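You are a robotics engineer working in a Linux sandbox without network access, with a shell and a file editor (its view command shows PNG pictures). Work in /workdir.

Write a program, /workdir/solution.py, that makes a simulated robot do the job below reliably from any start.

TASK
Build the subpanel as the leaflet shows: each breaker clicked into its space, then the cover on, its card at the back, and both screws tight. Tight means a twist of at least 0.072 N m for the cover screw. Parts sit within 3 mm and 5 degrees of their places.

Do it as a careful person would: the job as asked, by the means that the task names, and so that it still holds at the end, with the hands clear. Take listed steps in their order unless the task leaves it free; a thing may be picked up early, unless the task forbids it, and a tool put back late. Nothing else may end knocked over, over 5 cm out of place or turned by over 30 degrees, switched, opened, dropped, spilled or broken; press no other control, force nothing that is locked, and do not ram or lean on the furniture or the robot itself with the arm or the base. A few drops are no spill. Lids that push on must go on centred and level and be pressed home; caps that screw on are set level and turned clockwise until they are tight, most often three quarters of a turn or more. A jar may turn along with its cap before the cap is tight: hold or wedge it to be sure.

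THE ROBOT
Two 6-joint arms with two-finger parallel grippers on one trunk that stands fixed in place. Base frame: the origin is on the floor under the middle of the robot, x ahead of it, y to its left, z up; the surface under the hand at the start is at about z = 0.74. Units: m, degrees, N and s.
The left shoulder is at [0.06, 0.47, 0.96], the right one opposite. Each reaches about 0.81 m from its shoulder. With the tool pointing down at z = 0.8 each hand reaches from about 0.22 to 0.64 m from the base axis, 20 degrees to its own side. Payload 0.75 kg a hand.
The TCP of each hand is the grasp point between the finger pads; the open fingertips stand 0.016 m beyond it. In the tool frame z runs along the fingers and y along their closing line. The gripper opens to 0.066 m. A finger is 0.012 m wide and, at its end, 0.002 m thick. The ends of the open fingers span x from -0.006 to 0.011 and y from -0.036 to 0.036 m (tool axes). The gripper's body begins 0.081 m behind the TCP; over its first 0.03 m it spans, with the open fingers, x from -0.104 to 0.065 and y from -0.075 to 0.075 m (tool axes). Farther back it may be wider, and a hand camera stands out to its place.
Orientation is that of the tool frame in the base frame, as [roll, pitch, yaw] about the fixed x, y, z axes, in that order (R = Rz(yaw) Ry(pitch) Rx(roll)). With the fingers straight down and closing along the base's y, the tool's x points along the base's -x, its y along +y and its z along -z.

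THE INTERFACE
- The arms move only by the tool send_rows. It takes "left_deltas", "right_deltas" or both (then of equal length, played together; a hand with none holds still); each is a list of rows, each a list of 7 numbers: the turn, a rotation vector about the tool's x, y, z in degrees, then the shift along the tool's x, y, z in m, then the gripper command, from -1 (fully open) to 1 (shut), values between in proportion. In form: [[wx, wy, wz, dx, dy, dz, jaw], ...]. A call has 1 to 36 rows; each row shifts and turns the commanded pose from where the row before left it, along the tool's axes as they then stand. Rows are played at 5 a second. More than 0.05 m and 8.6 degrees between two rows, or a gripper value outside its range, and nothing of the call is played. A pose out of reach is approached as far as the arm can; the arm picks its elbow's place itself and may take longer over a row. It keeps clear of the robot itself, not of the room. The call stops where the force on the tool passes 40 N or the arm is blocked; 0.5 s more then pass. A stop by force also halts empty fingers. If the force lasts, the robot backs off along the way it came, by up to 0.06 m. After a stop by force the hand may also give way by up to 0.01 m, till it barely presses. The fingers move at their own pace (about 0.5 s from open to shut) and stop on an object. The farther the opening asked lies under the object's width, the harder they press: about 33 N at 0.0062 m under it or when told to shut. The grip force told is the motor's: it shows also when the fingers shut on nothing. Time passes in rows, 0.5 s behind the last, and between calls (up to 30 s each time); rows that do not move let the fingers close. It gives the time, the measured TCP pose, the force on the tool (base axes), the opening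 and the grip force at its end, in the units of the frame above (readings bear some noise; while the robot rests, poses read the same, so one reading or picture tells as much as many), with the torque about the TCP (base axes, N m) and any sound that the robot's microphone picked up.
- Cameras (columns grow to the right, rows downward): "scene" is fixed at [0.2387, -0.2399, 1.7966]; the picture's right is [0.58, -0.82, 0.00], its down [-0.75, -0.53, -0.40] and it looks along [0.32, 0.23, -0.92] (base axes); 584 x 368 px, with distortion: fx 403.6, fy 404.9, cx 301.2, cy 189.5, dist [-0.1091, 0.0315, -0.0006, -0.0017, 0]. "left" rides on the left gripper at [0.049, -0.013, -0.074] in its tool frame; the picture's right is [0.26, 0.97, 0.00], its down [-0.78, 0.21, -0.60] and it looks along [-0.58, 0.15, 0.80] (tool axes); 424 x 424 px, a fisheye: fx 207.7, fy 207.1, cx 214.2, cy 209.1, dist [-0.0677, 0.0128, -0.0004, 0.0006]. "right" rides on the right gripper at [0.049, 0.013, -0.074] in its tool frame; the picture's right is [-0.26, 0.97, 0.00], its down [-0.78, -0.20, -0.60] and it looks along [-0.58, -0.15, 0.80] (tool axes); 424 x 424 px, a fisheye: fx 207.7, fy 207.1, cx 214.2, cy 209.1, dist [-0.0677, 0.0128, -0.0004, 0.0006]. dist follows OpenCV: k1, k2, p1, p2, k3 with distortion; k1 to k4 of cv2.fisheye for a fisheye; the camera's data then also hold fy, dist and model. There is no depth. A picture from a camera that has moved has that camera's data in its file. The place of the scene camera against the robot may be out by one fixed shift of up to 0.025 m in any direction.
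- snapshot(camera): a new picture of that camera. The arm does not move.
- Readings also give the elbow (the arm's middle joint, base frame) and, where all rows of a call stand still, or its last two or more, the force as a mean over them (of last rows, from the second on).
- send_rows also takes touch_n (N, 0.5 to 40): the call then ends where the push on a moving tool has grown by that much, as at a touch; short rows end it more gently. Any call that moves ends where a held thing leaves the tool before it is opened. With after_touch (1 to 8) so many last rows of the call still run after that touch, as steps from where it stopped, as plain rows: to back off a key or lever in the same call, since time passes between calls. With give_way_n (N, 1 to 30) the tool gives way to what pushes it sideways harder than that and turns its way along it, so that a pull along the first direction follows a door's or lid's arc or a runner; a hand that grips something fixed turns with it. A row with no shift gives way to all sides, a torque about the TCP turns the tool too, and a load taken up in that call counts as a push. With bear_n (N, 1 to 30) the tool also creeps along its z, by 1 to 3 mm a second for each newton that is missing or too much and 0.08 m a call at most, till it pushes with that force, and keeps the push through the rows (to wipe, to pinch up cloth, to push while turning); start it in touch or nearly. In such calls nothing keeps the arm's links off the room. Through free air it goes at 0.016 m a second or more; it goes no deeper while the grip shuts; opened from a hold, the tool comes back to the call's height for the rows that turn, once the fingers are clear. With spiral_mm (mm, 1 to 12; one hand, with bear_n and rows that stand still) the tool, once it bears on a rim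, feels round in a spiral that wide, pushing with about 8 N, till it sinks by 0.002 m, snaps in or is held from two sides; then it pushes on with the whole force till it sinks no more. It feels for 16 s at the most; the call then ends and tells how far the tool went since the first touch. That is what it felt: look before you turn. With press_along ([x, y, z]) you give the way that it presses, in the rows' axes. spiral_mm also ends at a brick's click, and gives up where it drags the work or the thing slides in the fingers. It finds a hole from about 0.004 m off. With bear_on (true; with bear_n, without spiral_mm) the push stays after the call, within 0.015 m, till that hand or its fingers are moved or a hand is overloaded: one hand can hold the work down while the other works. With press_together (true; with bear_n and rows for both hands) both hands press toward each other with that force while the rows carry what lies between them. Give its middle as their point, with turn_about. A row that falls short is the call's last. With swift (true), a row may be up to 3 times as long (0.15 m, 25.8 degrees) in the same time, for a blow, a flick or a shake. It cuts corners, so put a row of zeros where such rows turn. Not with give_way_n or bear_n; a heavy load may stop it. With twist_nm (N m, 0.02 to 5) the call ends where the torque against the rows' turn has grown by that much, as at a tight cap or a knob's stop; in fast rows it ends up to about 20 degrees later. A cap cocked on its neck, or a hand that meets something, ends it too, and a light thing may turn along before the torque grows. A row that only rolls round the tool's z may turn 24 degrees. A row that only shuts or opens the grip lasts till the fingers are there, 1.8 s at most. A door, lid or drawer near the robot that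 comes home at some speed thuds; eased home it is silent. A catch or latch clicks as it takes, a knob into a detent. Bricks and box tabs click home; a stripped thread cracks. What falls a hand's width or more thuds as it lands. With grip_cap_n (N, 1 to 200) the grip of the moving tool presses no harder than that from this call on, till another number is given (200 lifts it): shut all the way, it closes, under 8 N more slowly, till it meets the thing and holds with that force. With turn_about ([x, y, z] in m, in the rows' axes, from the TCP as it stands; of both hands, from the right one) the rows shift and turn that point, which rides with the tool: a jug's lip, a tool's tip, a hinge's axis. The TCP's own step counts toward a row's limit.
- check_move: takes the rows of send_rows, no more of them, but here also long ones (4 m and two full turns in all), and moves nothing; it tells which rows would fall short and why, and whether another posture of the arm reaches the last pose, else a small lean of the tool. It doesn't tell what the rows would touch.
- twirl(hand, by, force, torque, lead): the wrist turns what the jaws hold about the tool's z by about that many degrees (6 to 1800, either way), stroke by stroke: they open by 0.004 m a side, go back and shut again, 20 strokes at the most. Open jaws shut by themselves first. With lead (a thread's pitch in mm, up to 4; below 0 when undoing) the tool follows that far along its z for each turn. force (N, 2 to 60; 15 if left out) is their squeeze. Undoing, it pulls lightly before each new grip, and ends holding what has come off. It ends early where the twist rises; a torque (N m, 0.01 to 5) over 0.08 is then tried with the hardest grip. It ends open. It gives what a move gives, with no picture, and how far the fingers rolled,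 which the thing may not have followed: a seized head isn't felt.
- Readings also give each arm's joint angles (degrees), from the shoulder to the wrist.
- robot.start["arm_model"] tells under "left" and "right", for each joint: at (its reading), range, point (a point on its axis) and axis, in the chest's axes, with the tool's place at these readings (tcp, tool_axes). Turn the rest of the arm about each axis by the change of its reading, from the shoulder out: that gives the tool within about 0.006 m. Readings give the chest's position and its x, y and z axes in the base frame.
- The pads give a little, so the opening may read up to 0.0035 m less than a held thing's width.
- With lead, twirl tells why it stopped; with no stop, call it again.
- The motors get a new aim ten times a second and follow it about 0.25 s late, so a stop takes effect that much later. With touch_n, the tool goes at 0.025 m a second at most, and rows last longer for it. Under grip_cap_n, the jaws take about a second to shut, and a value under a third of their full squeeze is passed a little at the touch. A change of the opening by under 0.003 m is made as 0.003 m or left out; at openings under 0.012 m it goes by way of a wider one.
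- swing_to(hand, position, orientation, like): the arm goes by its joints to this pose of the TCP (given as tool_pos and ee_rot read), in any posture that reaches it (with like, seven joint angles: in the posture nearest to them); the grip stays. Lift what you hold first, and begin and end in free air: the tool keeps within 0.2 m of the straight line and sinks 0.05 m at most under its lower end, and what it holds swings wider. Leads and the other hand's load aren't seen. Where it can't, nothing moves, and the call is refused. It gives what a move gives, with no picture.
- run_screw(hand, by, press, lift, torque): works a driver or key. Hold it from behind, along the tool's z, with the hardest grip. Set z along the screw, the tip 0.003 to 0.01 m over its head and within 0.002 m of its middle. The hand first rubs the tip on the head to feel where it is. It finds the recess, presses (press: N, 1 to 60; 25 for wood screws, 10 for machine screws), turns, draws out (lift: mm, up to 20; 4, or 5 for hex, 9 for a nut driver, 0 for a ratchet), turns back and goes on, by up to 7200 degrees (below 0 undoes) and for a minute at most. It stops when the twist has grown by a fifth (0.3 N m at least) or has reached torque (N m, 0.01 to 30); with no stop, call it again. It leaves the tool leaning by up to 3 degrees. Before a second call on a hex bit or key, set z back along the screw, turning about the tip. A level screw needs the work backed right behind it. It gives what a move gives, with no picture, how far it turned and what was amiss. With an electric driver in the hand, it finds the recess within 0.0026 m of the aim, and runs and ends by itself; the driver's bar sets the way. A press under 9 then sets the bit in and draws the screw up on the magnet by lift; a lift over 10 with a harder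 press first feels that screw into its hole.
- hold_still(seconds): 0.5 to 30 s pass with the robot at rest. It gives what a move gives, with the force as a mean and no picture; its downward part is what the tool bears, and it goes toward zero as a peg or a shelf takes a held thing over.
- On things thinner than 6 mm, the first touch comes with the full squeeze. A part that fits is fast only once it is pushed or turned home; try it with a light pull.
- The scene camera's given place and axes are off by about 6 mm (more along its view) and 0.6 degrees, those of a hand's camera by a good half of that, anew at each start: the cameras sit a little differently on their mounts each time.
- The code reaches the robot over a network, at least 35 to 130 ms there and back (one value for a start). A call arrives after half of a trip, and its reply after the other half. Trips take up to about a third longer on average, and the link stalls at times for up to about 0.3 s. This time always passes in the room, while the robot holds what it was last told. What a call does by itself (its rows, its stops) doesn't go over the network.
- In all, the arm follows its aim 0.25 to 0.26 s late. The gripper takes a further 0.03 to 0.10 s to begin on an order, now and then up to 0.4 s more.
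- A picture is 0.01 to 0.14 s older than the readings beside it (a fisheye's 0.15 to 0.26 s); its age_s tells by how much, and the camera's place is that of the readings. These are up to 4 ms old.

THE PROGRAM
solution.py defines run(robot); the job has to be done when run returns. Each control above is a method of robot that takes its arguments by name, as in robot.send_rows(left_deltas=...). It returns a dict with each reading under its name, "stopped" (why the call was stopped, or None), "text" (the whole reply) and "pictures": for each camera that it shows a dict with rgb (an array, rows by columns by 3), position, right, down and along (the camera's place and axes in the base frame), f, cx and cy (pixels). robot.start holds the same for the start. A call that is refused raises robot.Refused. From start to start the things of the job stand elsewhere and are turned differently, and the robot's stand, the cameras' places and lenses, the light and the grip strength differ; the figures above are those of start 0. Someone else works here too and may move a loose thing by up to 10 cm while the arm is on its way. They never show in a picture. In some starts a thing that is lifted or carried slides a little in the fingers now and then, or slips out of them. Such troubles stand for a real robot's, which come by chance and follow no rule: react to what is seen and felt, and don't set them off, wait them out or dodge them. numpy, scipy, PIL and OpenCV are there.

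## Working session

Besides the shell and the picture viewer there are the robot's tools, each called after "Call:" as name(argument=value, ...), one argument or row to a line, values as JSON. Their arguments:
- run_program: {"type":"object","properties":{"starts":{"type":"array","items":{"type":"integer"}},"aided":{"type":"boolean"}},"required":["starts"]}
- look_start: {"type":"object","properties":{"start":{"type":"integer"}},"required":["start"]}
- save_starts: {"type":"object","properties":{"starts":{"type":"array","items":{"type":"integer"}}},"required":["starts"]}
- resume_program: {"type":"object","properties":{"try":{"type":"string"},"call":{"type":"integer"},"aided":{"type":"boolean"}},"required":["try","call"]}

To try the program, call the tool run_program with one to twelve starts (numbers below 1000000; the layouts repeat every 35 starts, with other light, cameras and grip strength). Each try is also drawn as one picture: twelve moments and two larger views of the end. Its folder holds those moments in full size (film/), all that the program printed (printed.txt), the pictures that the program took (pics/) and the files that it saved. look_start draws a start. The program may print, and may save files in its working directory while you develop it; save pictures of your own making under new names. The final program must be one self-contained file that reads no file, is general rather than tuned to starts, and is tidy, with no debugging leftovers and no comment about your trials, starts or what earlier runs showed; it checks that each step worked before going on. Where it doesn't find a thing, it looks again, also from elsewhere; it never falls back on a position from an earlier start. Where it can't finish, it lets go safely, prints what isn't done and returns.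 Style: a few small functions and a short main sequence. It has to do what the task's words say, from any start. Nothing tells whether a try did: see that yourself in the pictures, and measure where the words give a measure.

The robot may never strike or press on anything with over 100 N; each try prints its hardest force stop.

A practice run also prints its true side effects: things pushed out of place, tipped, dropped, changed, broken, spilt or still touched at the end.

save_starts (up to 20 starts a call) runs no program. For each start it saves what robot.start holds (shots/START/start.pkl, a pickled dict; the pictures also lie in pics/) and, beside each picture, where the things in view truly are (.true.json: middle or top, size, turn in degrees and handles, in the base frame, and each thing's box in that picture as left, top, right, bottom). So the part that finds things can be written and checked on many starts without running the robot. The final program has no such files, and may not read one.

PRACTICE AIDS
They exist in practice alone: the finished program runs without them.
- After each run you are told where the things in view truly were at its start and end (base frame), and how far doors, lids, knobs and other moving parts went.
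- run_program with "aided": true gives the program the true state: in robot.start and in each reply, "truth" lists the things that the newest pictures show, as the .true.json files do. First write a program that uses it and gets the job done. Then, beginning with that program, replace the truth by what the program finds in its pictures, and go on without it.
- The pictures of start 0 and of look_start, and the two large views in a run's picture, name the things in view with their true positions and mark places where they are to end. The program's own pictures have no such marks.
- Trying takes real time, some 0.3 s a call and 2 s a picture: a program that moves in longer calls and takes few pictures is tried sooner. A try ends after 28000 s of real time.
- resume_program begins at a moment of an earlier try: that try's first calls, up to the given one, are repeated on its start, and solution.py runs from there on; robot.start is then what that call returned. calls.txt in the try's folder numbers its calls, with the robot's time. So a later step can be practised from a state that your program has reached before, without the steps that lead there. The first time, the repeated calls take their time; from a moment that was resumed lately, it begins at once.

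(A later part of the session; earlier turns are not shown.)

View /workdir/v/a.png

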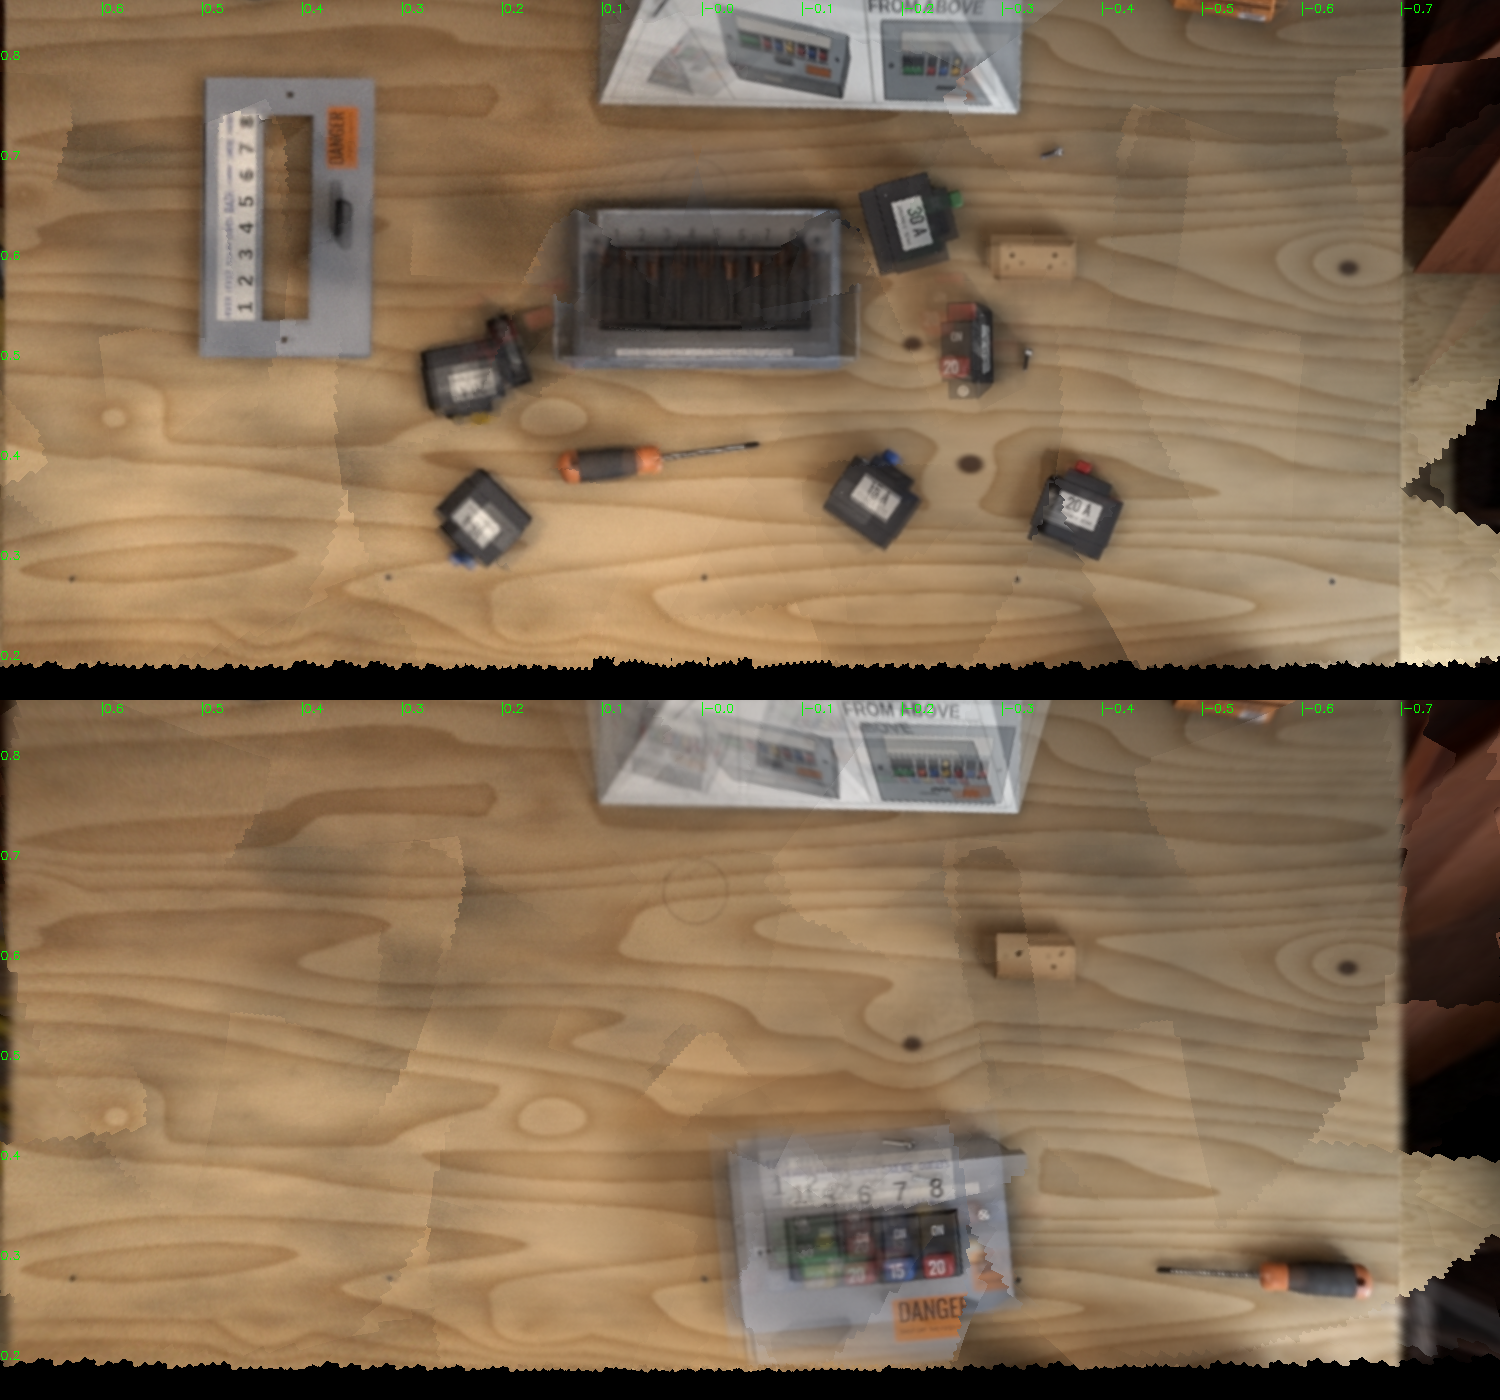

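View /workdir/v/b.png

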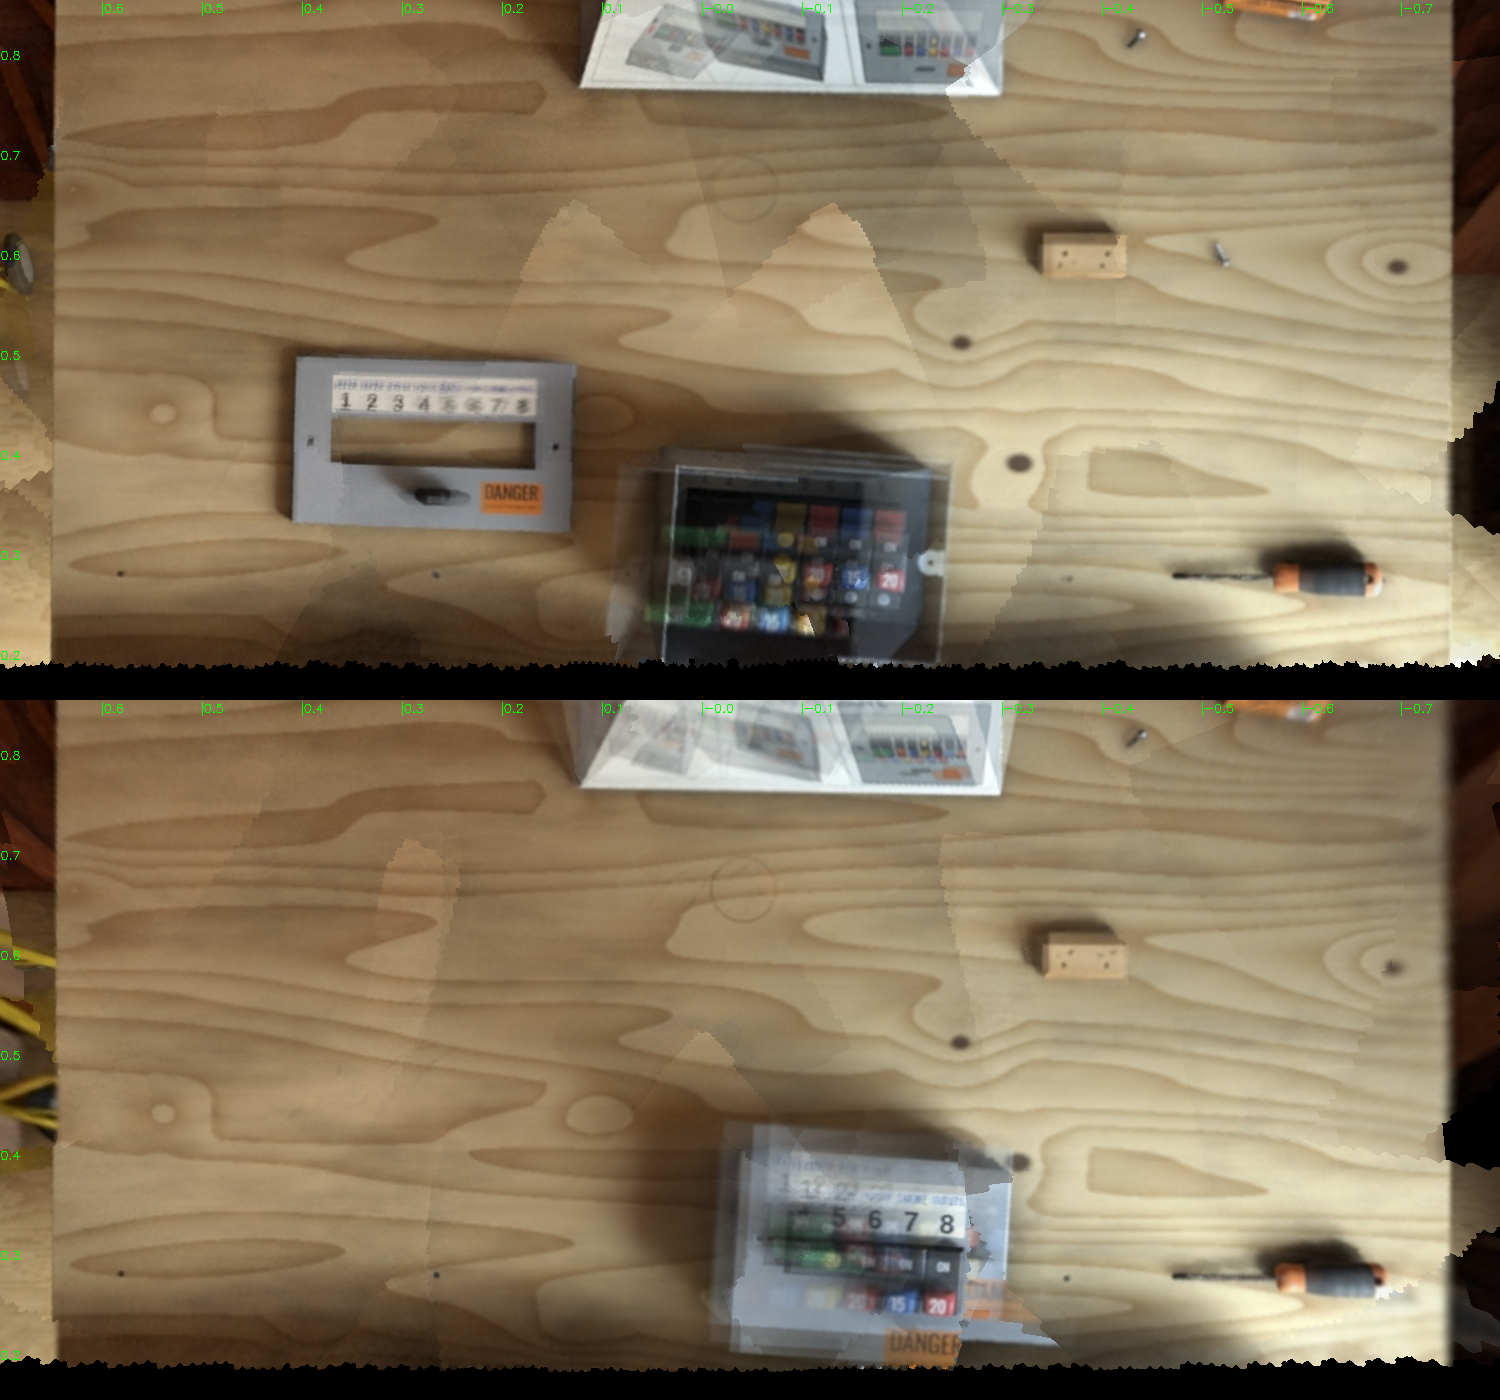

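```bash
cd /workdir; ls; wc -l src/*.py solution.py; cat src/l_screws.py
```

```text
S.py
__pycache__
build.py
bundle.py
dev.py
dims.py
ds.py
dv.py
e.py
e1.py
e2.py
ed.py
errfit.py
errfit2.py
ex.py
gt.py
layouts.py
lg.sh
lib.py
ll.sh
log.txt
lr.sh
m_drop.py
m_full.py
m_res.py
m_tap.py
mont.py
pics
plan_all.sh
runs
sd.py
sfm.py
shots
solution.py
solution_055.py
solution_056.py
src
src_053
src_054
src_055
src_056
start0
survey_only.py
sv.py
t1.py
t2.py
t_area.py
t_c.py
t_cal.py
t_conf.py
t_cov.py
t_creep.py
t_creep2.py
t_creep3.py
t_creep4.py
t_creep5.py
t_drv.py
t_drv2.py
t_dry.py
t_end.py
t_end2.py
t_f.py
t_fake.py
t_far.py
t_far2.py
t_feel.py
t_find.py
t_g.py
t_h.py
t_head.py
t_head2.py
t_hv.py
t_in.py
t_in2.py
t_in3.py
t_in4.py
t_l.py
t_lag.py
t_lag2.py
t_lag3.py
t_lag4.py
t_last.py
t_oc.py
t_oc2.py
t_oc3.py
t_pin.py
t_plan.py
t_s.py
t_slip.py
t_spk.py
t_st.py
t_sv.py
t_tap.py
t_tap2.py
t_tap3.py
t_top.py
t_top2.py
t_v.py
t_v2.py
t_why.py
t_x.py
t_y.py
tidy.py
top.py
tr.py
up.py
v
vw.py
zv.py
   194 src/a_geom.py
   208 src/b_arm.py
   110 src/c_calib.py
   158 src/d_shapes.py
    84 src/e_fit.py
   268 src/f_find.py
    92 src/f_hunt.py
   212 src/g_plan.py
   318 src/h_act.py
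   222 src/i_arrange.py
    76 src/j_breakers.py
   134 src/k_cover.py
   158 src/l_screws.py
   251 src/m_driver.py
    29 src/n_main.py
     7 src/z_dev.py
  2461 solution.py
  4982 total


# ---------------------------------------------------------------- the screws

NARROW, ROUND_HEAD = 0.014, 0.018
PITCH = 0.0008
SWEEP, STARTED, DOWN_AT = 300, 800, 2700
TAPS = np.array([0, -0.8, 0, 1.2, -1.5]) / 1000
RUBS = np.array([0, -1, -2, -3, -2, -1, 0, 1, 2, 3, 4, 2, 0]) * 0.00055
UPRIGHT = (1000, 1000, 0, 0.3, 0.3, 0.1)


def over_hole(shop, grip, side):
    """A screw's frame in the box, tip on the cover's face, for which the right hand has room and leans across its arm."""
    arm, box, options = shop.right, shop.one("box"), []
    for yaw in range(0, 360, 5):
        M = box.pose @ hole(side) @ frame(rot(Z, yaw)) @ grip.frame
        if reaches(arm, lifted(M, 0.02), 5) and reaches(arm, lifted(M, -0.01), 5):
            room = hand_at(lifted(M, -0.009), NARROW).room(shop.named("box", "stand", "leaflet"), 0.002)
            options.append((-room, strain(arm, M) + 150 * abs(M[:2, 2] @ unit(M[:2, 3] - SHOULDER[arm.hand][:2])), yaw))
    if not options or min(options)[0] > 0.002:
        raise Setback("the hand does not reach the screw hole")
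    log("facing", min(options), arm.joints_for(box.pose @ hole(side) @ frame(rot(Z, min(options)[2])) @ grip.frame))
    return hole(side) @ frame(rot(Z, min(options)[2]))


def screw_grip(shop, screw, others, margin=0.003):
    """A grip from which the right hand's camera looks along the screw, or None."""
    grips = [grip for grip in (grips_for(screw) if upright(screw) else screw_grips(43))[1::2]
             if reaches(shop.right, screw.pose @ grip.frame, 1000 * margin)
             and can_grip(shop.right, screw, grip, others, margin)]
    return min(grips, key=lambda grip: strain(shop.right, screw.pose @ grip.frame), default=None)


def fetch_screw(shop):
    """A screw that lies fit to be taken, with the grip for it."""
    for _ in range(6):
        screws = shop.named("screw")
        for screw in screws:
            grip = screw_grip(shop, screw, shop.others(screw))
            if grip:
                return screw, grip
        if not (any(move(shop, screw, [None], screw_grip, home={"left": (0.5, 0), "right": (0.46, -0.42)}) for screw in screws)
                or any(make_room(shop, screw) for screw in screws) or any(shove(shop, screw) for screw in screws)):
            break
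    raise Setback("no screw can be taken")


def feel_in(arm, M, point):
    """Lowers a held screw till it bears lightly and rubs its tip over the hole, line by line; tells whether it went in."""
    arm.aim(lifted(M, 0.001), (0.025, 0.017, 0.009), point, UPRIGHT)
    arm.steady(lifted(M, 0.001), point)
    J, command, start, rubs, forces, T = arm.jacobian(point), arm.command.copy(), arm.q[0], list(RUBS), [], []
    onward, side, bearing = unit(M[:3, 2] * [1, 1, 0]), np.sign(J[:2, 0] @ M[:2, 2]), 0
    for _ in range(45):
        height, before = gap(M @ point, arm.tool @ point)[2], bearing
        bearing = forces[-1] - min(np.median(forces[:3]), 3) if height < 0.004 and forces else 0
        entered = height < -0.0042 and max(bearing, before) < 2.5
        if entered or not rubs or bearing > (2.5 if height < -0.0032 and len(rubs) < len(RUBS) - 2 else 7):
            break
        if bearing < 1.8 or height < -0.0035 and bearing < 4:
            command -= LIFT * np.clip(height / 4, 0.0006, 0.0015) / J[2, 1]
        else:
            goal = start + side * rubs.pop(0) / norm(J[:2, 0])
            command[0] = goal + 0.2 * np.sign(goal - arm.q[0]) + arm.bias[0]
        arm.send(command + (10 if height > -0.003 else 6) * WAG)
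        forces.append(arm.force[2])
        at = 1000 * gap(M @ point, arm.tool @ point)[:3]
        T.append("%.1f,%.1f,%.1f/%.1f" % (at @ onward, at @ np.cross(Z, onward), at[2], forces[-1]))
    log("  feel", *T, len(rubs))
    return entered


def offer_screw(shop, screw, grip, side, across):
    """Brings the held screw over its hole, feels it in and lets go; tells whether it went in."""
    arm, box = shop.right, shop.one("box")
    place, point = lifted(over_hole(shop, grip, side) @ grip.frame, -0.0022), inv(grip.frame)
    travel(shop, arm, lifted(box.pose @ place, 0.027), [(screw, grip)])
    sight_in(shop, arm, screw, grip)
    advance(arm, lifted(box.pose @ place, 0.014), 0.004)
    sight_in(shop, arm, screw, grip)
    M = shift(*across * unit(np.cross(Z, (box.pose @ place)[:3, 2]))) @ box.pose @ place
    if not feel_in(arm, M, point):
        arm.dip(0.016 + gap(arm.tool, M)[2], point=point)
        return False
    arm.line(lifted(M, -0.0075), 0.001, free=False)
    check_hold(arm, screw, grip)
    let_go(arm, grip._replace(opening=NARROW))
    note(shop, arm.look(), screw.at(box.pose @ hole(side) @ shift(0, 0, -0.011)), "entered")
    return True


def enter_screw(shop, side):
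    """Sets a screw into a hole. A miss shifts it in the fingers, so it is then laid down and taken afresh."""
    for across in TAPS:
        screw, planned = fetch_screw(shop)
        grip = take(shop, shop.right, screw, planned)
        check_hold(shop.right, screw, planned)
        if offer_screw(shop, screw, grip, side, across):
            return shop.things.remove(screw)
        put_back(shop, shop.right, *shop.right.holding)
    raise Setback("the screw does not find its hole")


def twirl(arm, M, sweep):
    """Comes down on a screw's head, turns it clockwise and rises again; gives the angle, None if no head was felt."""
    arm.settle(arm.above(M, arm.tool[2, 3] - M[2, 3]), 1.0, 3)
    slack = arm.dip(M[2, 3] + 0.004 - arm.tool[2, 3])
    arm.dip(M[2, 3] - arm.tool[2, 3], slack)
    arm.settle(M, 0.8, 4)
    a = gap(M, arm.tool)[:3] * 1000
    start, angle, slack = arm.q[5], None, 0.0
    if abs(arm.grip(0) - 0.0075) < 0.002:
        arm.send([arm.command + ROLL * step for step in np.linspace(0, sweep, 7)[1:]], twist_nm=0.09)
        angle = arm.q[5] - start
    log("twirl", a.round(1), arm.opening, angle and round(angle), (gap(M, arm.tool)[:3] * 1000).round(1), round(arm.twist, 2), (arm.reply["stopped"] or "")[30:60])
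    arm.grip(ROUND_HEAD)
    for _ in range(4):
        if arm.tool[2, 3] < M[2, 3] + 0.006:
            slack = arm.dip(M[2, 3] + 0.009 - arm.tool[2, 3], slack)
    return angle


def run_down(shop, side, turned, enough):
    """Turns a screw on with the fingertips, at most till its head meets the cover; tells whether there was one in the hole.

    After a miss the fingers come crosswise, which catches a screw that leans in its hole."""
    arm, box, stops, misses, crosswise = shop.right, shop.one("box"), 0, 0, 0

    def over(height, roll=0):
        return pointing(arm.hand, (box.pose @ hole(side))[:3, 3] + (TIP[2, 3] + height) * Z, roll=roll - SWEEP / 2)
    arm.grip(ROUND_HEAD)
    travel(shop, arm, over(0.03))
    confirm(shop, arm.look(), box)
    advance(arm, over(0.013))
    while turned < enough and stops < (2 if turned > 1900 else 4) and misses < 4:
        confirm(shop, arm.look(), box)
        if crosswise:
            arm.roll_to(over(0, crosswise))
        angle = twirl(arm, over(max(0.0013, 0.004 - PITCH * turned / 360 - 0.001 * misses), crosswise), SWEEP - crosswise)
        arm.roll_to(over(0))
        if angle is None:
            misses, crosswise = misses + 1, 90 - crosswise
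        else:
            turned, stops, crosswise = turned + angle, stops + (angle < SWEEP - crosswise - 20), 0
    arm.line(over(0.04))
    note(shop, arm.look(), Thing("screw", SCREW, box.pose @ hole(side) @ shift(0, 0, -0.0185)), "run down", turned)
    return turned > STARTED or stops > 1


def start_screw(shop, side):
    """Gets a screw into one hole and a few turns down. One that is seen nowhere may stand in the hole already."""
    if not (missing(shop, ["screw"]) and run_down(shop, side, 0, STARTED)):
        enter_screw(shop, side)
        if not run_down(shop, side, 0, STARTED):
            raise Setback("the screw is not in its hole")
    shop.screws[side] = "started"
    shop.kit.remove(next(part for part in shop.kit if part.name == "screw"))
```

```bash
cd /workdir; cat src/f_hunt.py; cat src/n_main.py; cat t_sv.py t_top2.py
```

```text
# ---------------------------------------------------------------- finding a part that lies anyhow

FREE = np.array([0.006, 0.006, 0.006, 8, 8, 8])
BEARINGS = unit(np.array([v for v in itertools.product(range(-2, 3), repeat=3) if np.abs(v).max() == 2], float))


class Surprise:
    """What a view shows that the known things don't explain: for each paint, the log odds that a pixel has it instead."""

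    def __init__(self, view, things):
        pixels = np.stack(np.meshgrid(*[np.arange(1.0, n, 3) for n in view.rgb.shape[1::-1]]), -1)
        depth, paint, owner = (a.reshape(pixels.shape[:2]) for a in trace(view, view.rays(pixels).reshape(-1, 3), things))
        known = (paint < HIDDEN) & ~np.isin(owner, [k for k, thing in enumerate(things) if thing.name == "leaflet"])
        fits = np.log(0.1 + likeness(sample(view.tones, pixels)[..., None, :], np.arange(HIDDEN)))
        nearby = cv2.dilate(np.uint8(paint[..., None] == np.arange(HIDDEN)), np.ones((3, 3)))
        self.odds = (fits - np.where(nearby, fits, -2.3).max(-1, keepdims=True)) * known[..., None]
        self.view, self.depth = view, depth * known

    def at(self, points, paints):
        """The odds for these paints at these points, weighted by how large they show."""
        u, v = np.moveaxis(np.clip(self.view.pixels(points) / 3, 0, np.array(self.depth.shape[::-1]) - 1).astype(int), -1, 0)
        away = norm(points - self.view.camera[:3, 3], axis=-1)
        return self.odds[v, u, paints] * (away < self.depth[v, u] + 0.004) / (away ** 2 + 0.01)


@functools.lru_cache(None)
def aspects(solid):
    """For each bearing, points of a solid that show from there, their paints and the area that they cover."""
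    screen, found = grid(*[-solid.radius, solid.radius] * 2, solid.radius / 30, 2 * solid.radius).reshape(-1, 3), []
    for bearing in BEARINGS:
        origins = solid.middle + Rotation.align_vectors([bearing], [Z])[0].apply(screen)
        depth, paint = solid.cast(origins, -bearing[None])
        hits = np.flatnonzero(np.isfinite(depth))
        some = hits[np.linspace(0, len(hits) - 1, 89).astype(int)]
        found.append((origins[some] - depth[some, None] * bearing, paint[some], len(hits)))
    return [np.array(column) for column in zip(*found)]


def evidence(solid, turns, middles, surprises):
    """How much better each of these poses of a solid explains the views."""
    (points, paints, areas), R, total = aspects(solid), turns.as_matrix(), 0
    for surprise in surprises:
        k = (np.einsum("ni,nij->nj", surprise.view.camera[:3, 3] - middles, R) @ BEARINGS.T).argmax(1)
        shown = (points[k] - solid.middle) @ R.transpose(0, 2, 1) + middles[:, None]
        total = total + areas[k] * surprise.at(shown, paints[k]).mean(1)
    return total


def guesses(solid, surprises, cells, chance, count=2000):
    """Random poses of a solid, each with a point of one of its paints in a cell where the views agree on that paint."""
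    points, paints, _ = aspects(solid)
    for paint in np.unique(paints):
        votes = sum(np.clip(surprise.at(cells, paint), -10, 20) for surprise in surprises)
        anchors = cells[np.argsort(-votes)[(600 * chance.random(count) ** 3).astype(int)]]
        turns = Rotation.random(count, chance)
        yield turns, anchors - turns.apply(chance.choice(points[paints == paint], count) - solid.middle)


def search(part, views, things, spot, cell=0.005):
    """The pose near a spot, clear of the known things, in which a part explains the views best; and how well it fits."""
    chance, solid, surprises = np.random.default_rng(), part.solid, [Surprise(view, things) for view in views]
    area = np.repeat(spot[:2], 2) + [-0.17, 0.17] * 2
    cells = np.stack([grid(*area, cell, height) for height in BENCH + cell * np.arange(-1, 32)], 2)
    taken = (cells[..., 2] < BENCH) | np.array([np.any([thing.solid.distance(apply(inv(thing.pose), row.reshape(-1, 3))) < 0
                                                        for thing in things], 0) for row in cells]).reshape(cells.shape[:3])

    def rated(turns, middles):
        inner = (solid.inner[::3] - solid.middle) @ turns.as_matrix().transpose(0, 2, 1) + middles[:, None]
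        index = np.clip(np.round((inner - cells[0, 0, 0]) / cell).astype(int), 0, np.array(taken.shape) - 1)
        clash = taken[tuple(np.moveaxis(index, -1, 0))].mean(1) + (part.name == "cover") * (turns.apply(Z)[:, 2] < 0.3)
        return (evidence(solid, turns, middles, surprises) + 2e4) * np.exp(-3 * clash)
    turns, middles = zip(*guesses(solid, surprises, cells[~taken], chance))
    turns, middles = Rotation.concatenate(turns), np.vstack(middles)
    scores = rated(turns, middles)
    for count, size in zip(np.geomspace(300, 6, 36).astype(int), np.geomspace(0.4, 0.04, 36)):
        parents = np.argsort(-scores)[:count].repeat(1 + 900 // count).reshape(count, -1)
        steps = size * chance.normal(size=parents.shape + (6,)) * chance.random(parents.shape + (1,))
        steps[:, 0] = 0
        turns = Rotation.from_rotvec(steps.reshape(-1, 6)[:, 3:]) * turns[parents.ravel()]
        middles = middles[parents.ravel()] + 0.03 * steps.reshape(-1, 6)[:, :3]
        scores = rated(turns, middles)
        best = scores.reshape(count, -1).argmax(1) + parents.shape[1] * np.arange(count)
        turns, middles, scores = turns[best], middles[best], scores[best]
    options = [part.at(frame(R, middle - R @ solid.middle)) for R, middle in zip(turns.as_matrix(), middles)]
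    log("search", scores.round())
    match, best = max(((fit(option, views, things, loose=FREE), option) for option in options), key=lambda hit: hit[0])
    if part.name == "driver":
        best.pose = best.pose @ frame(rot(Z, heading(best.pose[2])))
    flat = resting(best.at(frame(Rotation.align_vectors([Z], [top_side(best)])[0].as_matrix()) @ best.pose), best.middle, 0)
    return match, flat if fit(flat, views, things) > 0.9 * match else best


# ---------------------------------------------------------------- the job

KIT = ("box", "cover", "leaflet", "driver", "screw", "screw", *[colour for colour, _ in ORDER])


def check_panel(shop):
    """Looks once more at both ends of the finished panel."""
    box = shop.one("box")
    for side, arm in ((1, shop.left), (-1, shop.right)):
        for view in look_round(shop, (box.pose @ hole(side))[:3, 3], 0.16, 1, first=arm):
            confirm(shop, view, box, SEEN_BEFORE * 2, AROUND)


STEPS = [*[(f"the {colour} breaker at space {int(space)}", insert_breaker, colour, space) for colour, space in ORDER],
         ("the cover", put_cover_on), ("the screws", screw_cover), ("putting the screwdriver down", put_driver_down),
         ("the last look at the panel", check_panel)]


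def run(robot):
    shop = Workshop(robot, KIT)
    for number, (_, step, *arguments) in enumerate(STEPS):
        if not persist(shop, step, *arguments):
            print("not done:", ", ".join(what for what, *_ in STEPS[number:]))
            break
        checkpoint(shop, number)
    for arm in shop.arms:
        park(shop, arm)
from t_top2 import *
import pickle,S
def mounts():
    out={}
    for h,s in (('right',1),('left',-1)):
        A=np.array([[-.26*s,.97,0],[-.78,-.205*s,-.6],[-.58,-.15*s,.8]]).T
        out[h]=frame(Rotation.from_matrix(A).as_matrix(),(.049,.013*s,-.074))
    return out
def surveys(V):
    "index lists of 12 right + 12 left pictures, 3 calls apart"
    out=[];i=0
    while i+24<=len(V):
        W=V[i:i+24]
        if all(v.hand=='right' for v in W[:12]) and all(v.hand=='left' for v in W[12:]) and W[-1].n-W[0].n<90 and min(v.camera[2,3] for v in W)>.93: out.append(i);i+=24
        else: i+=1
    return out
def prepared(run):
    V=pics(run);m=mounts();idx=surveys(V)
    for v in V: v.q=inverse(v.hand,v.camera@inv(m[v.hand]))
    f=f'/tmp/{run}.err'
    if os.path.exists(f): e=pickle.load(open(f,'rb'))
    else:
        e={h:np.zeros(12) for h in HANDS};calibrate(V[idx[0]:idx[0]+24],m,e);pickle.dump(e,open(f,'wb'))
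    for v in V: posed(v,m[v.hand],e[v.hand])
    return V,idx,e
def top(W,area=(.16,.86,-.80,.70),cell=.001,z=.003):
    P=grid(*area,cell,BENCH+z).astype(np.float32);acc=np.zeros(P.shape,np.float32);w=np.zeros(P.shape[:2],np.float32)
    for v in W:
        uv=v.pixels(P);d=norm(P-v.camera[:3,3],axis=-1)
        k=sample(v.clear,uv)*(norm(uv-v.centre,axis=-1)<195)/d**8;acc+=sample(v.rgb,uv)*k[...,None];w+=k
    im=(acc/(w[...,None]+1e-9)).astype(np.uint8)[::-1,::-1,::-1].copy()
    for x in np.arange(.2,area[1],.1): cv2.putText(im,f'{x:.1f}',(0,int((area[1]-x)/cell)),0,.4,(0,255,0))
    for y in np.arange(-.8,area[3],.1): cv2.putText(im,f'|{y:.1f}',(int((area[3]-y)/cell),12),0,.4,(0,255,0))
    return im
if __name__=='__main__':
    run=sys.argv[1];V,idx,e=prepared(run);print(run,[V[i].n for i in idx])
    for k in sys.argv[2:]:
        i=idx[int(k)];cv2.imwrite(f'/tmp/top_{run}_{k}.png',top(V[i:i+24]))
"""t_top2.py RUN lo hi [x0 x1 y0 y1 cell] : top view from a tidy run's pictures numbered lo..hi"""
import glob,os,json,sys,cv2,numpy as np
from S import *
def load(f):
    p=json.load(open(f[:-4]+'.json'));p['rgb']=cv2.imread(f)[...,::-1].copy();v=View(p,'left' if 'left' in f else 'right',None,.066);v.camera=camera_frame(p);v.n=int(os.path.basename(f).split('_')[0]);return v
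def pics(run,lo=0,hi=10**6):
    fs=[f for f in glob.glob(f'/workdir/runs/{run}/pics/*_[lr]*.png') if lo<=int(os.path.basename(f).split('_')[0])<=hi]
    V=sorted(map(load,fs),key=lambda v:v.n)
    for v in V:
        s=1 if v.hand=='right' else -1
        A=np.array([[-.26*s,.97,0],[-.78,-.205*s,-.6],[-.58,-.15*s,.8]]).T
        v.tool=v.camera@inv(frame(Rotation.from_matrix(A).as_matrix(),(.049,.013*s,-.074)))
    return V
if __name__=='__main__':
    V=pics(sys.argv[1],int(sys.argv[2]),int(sys.argv[3]))
    for v in V: print(v.n,v.hand[0],v.camera[:3,3].round(2),end='; ')
```

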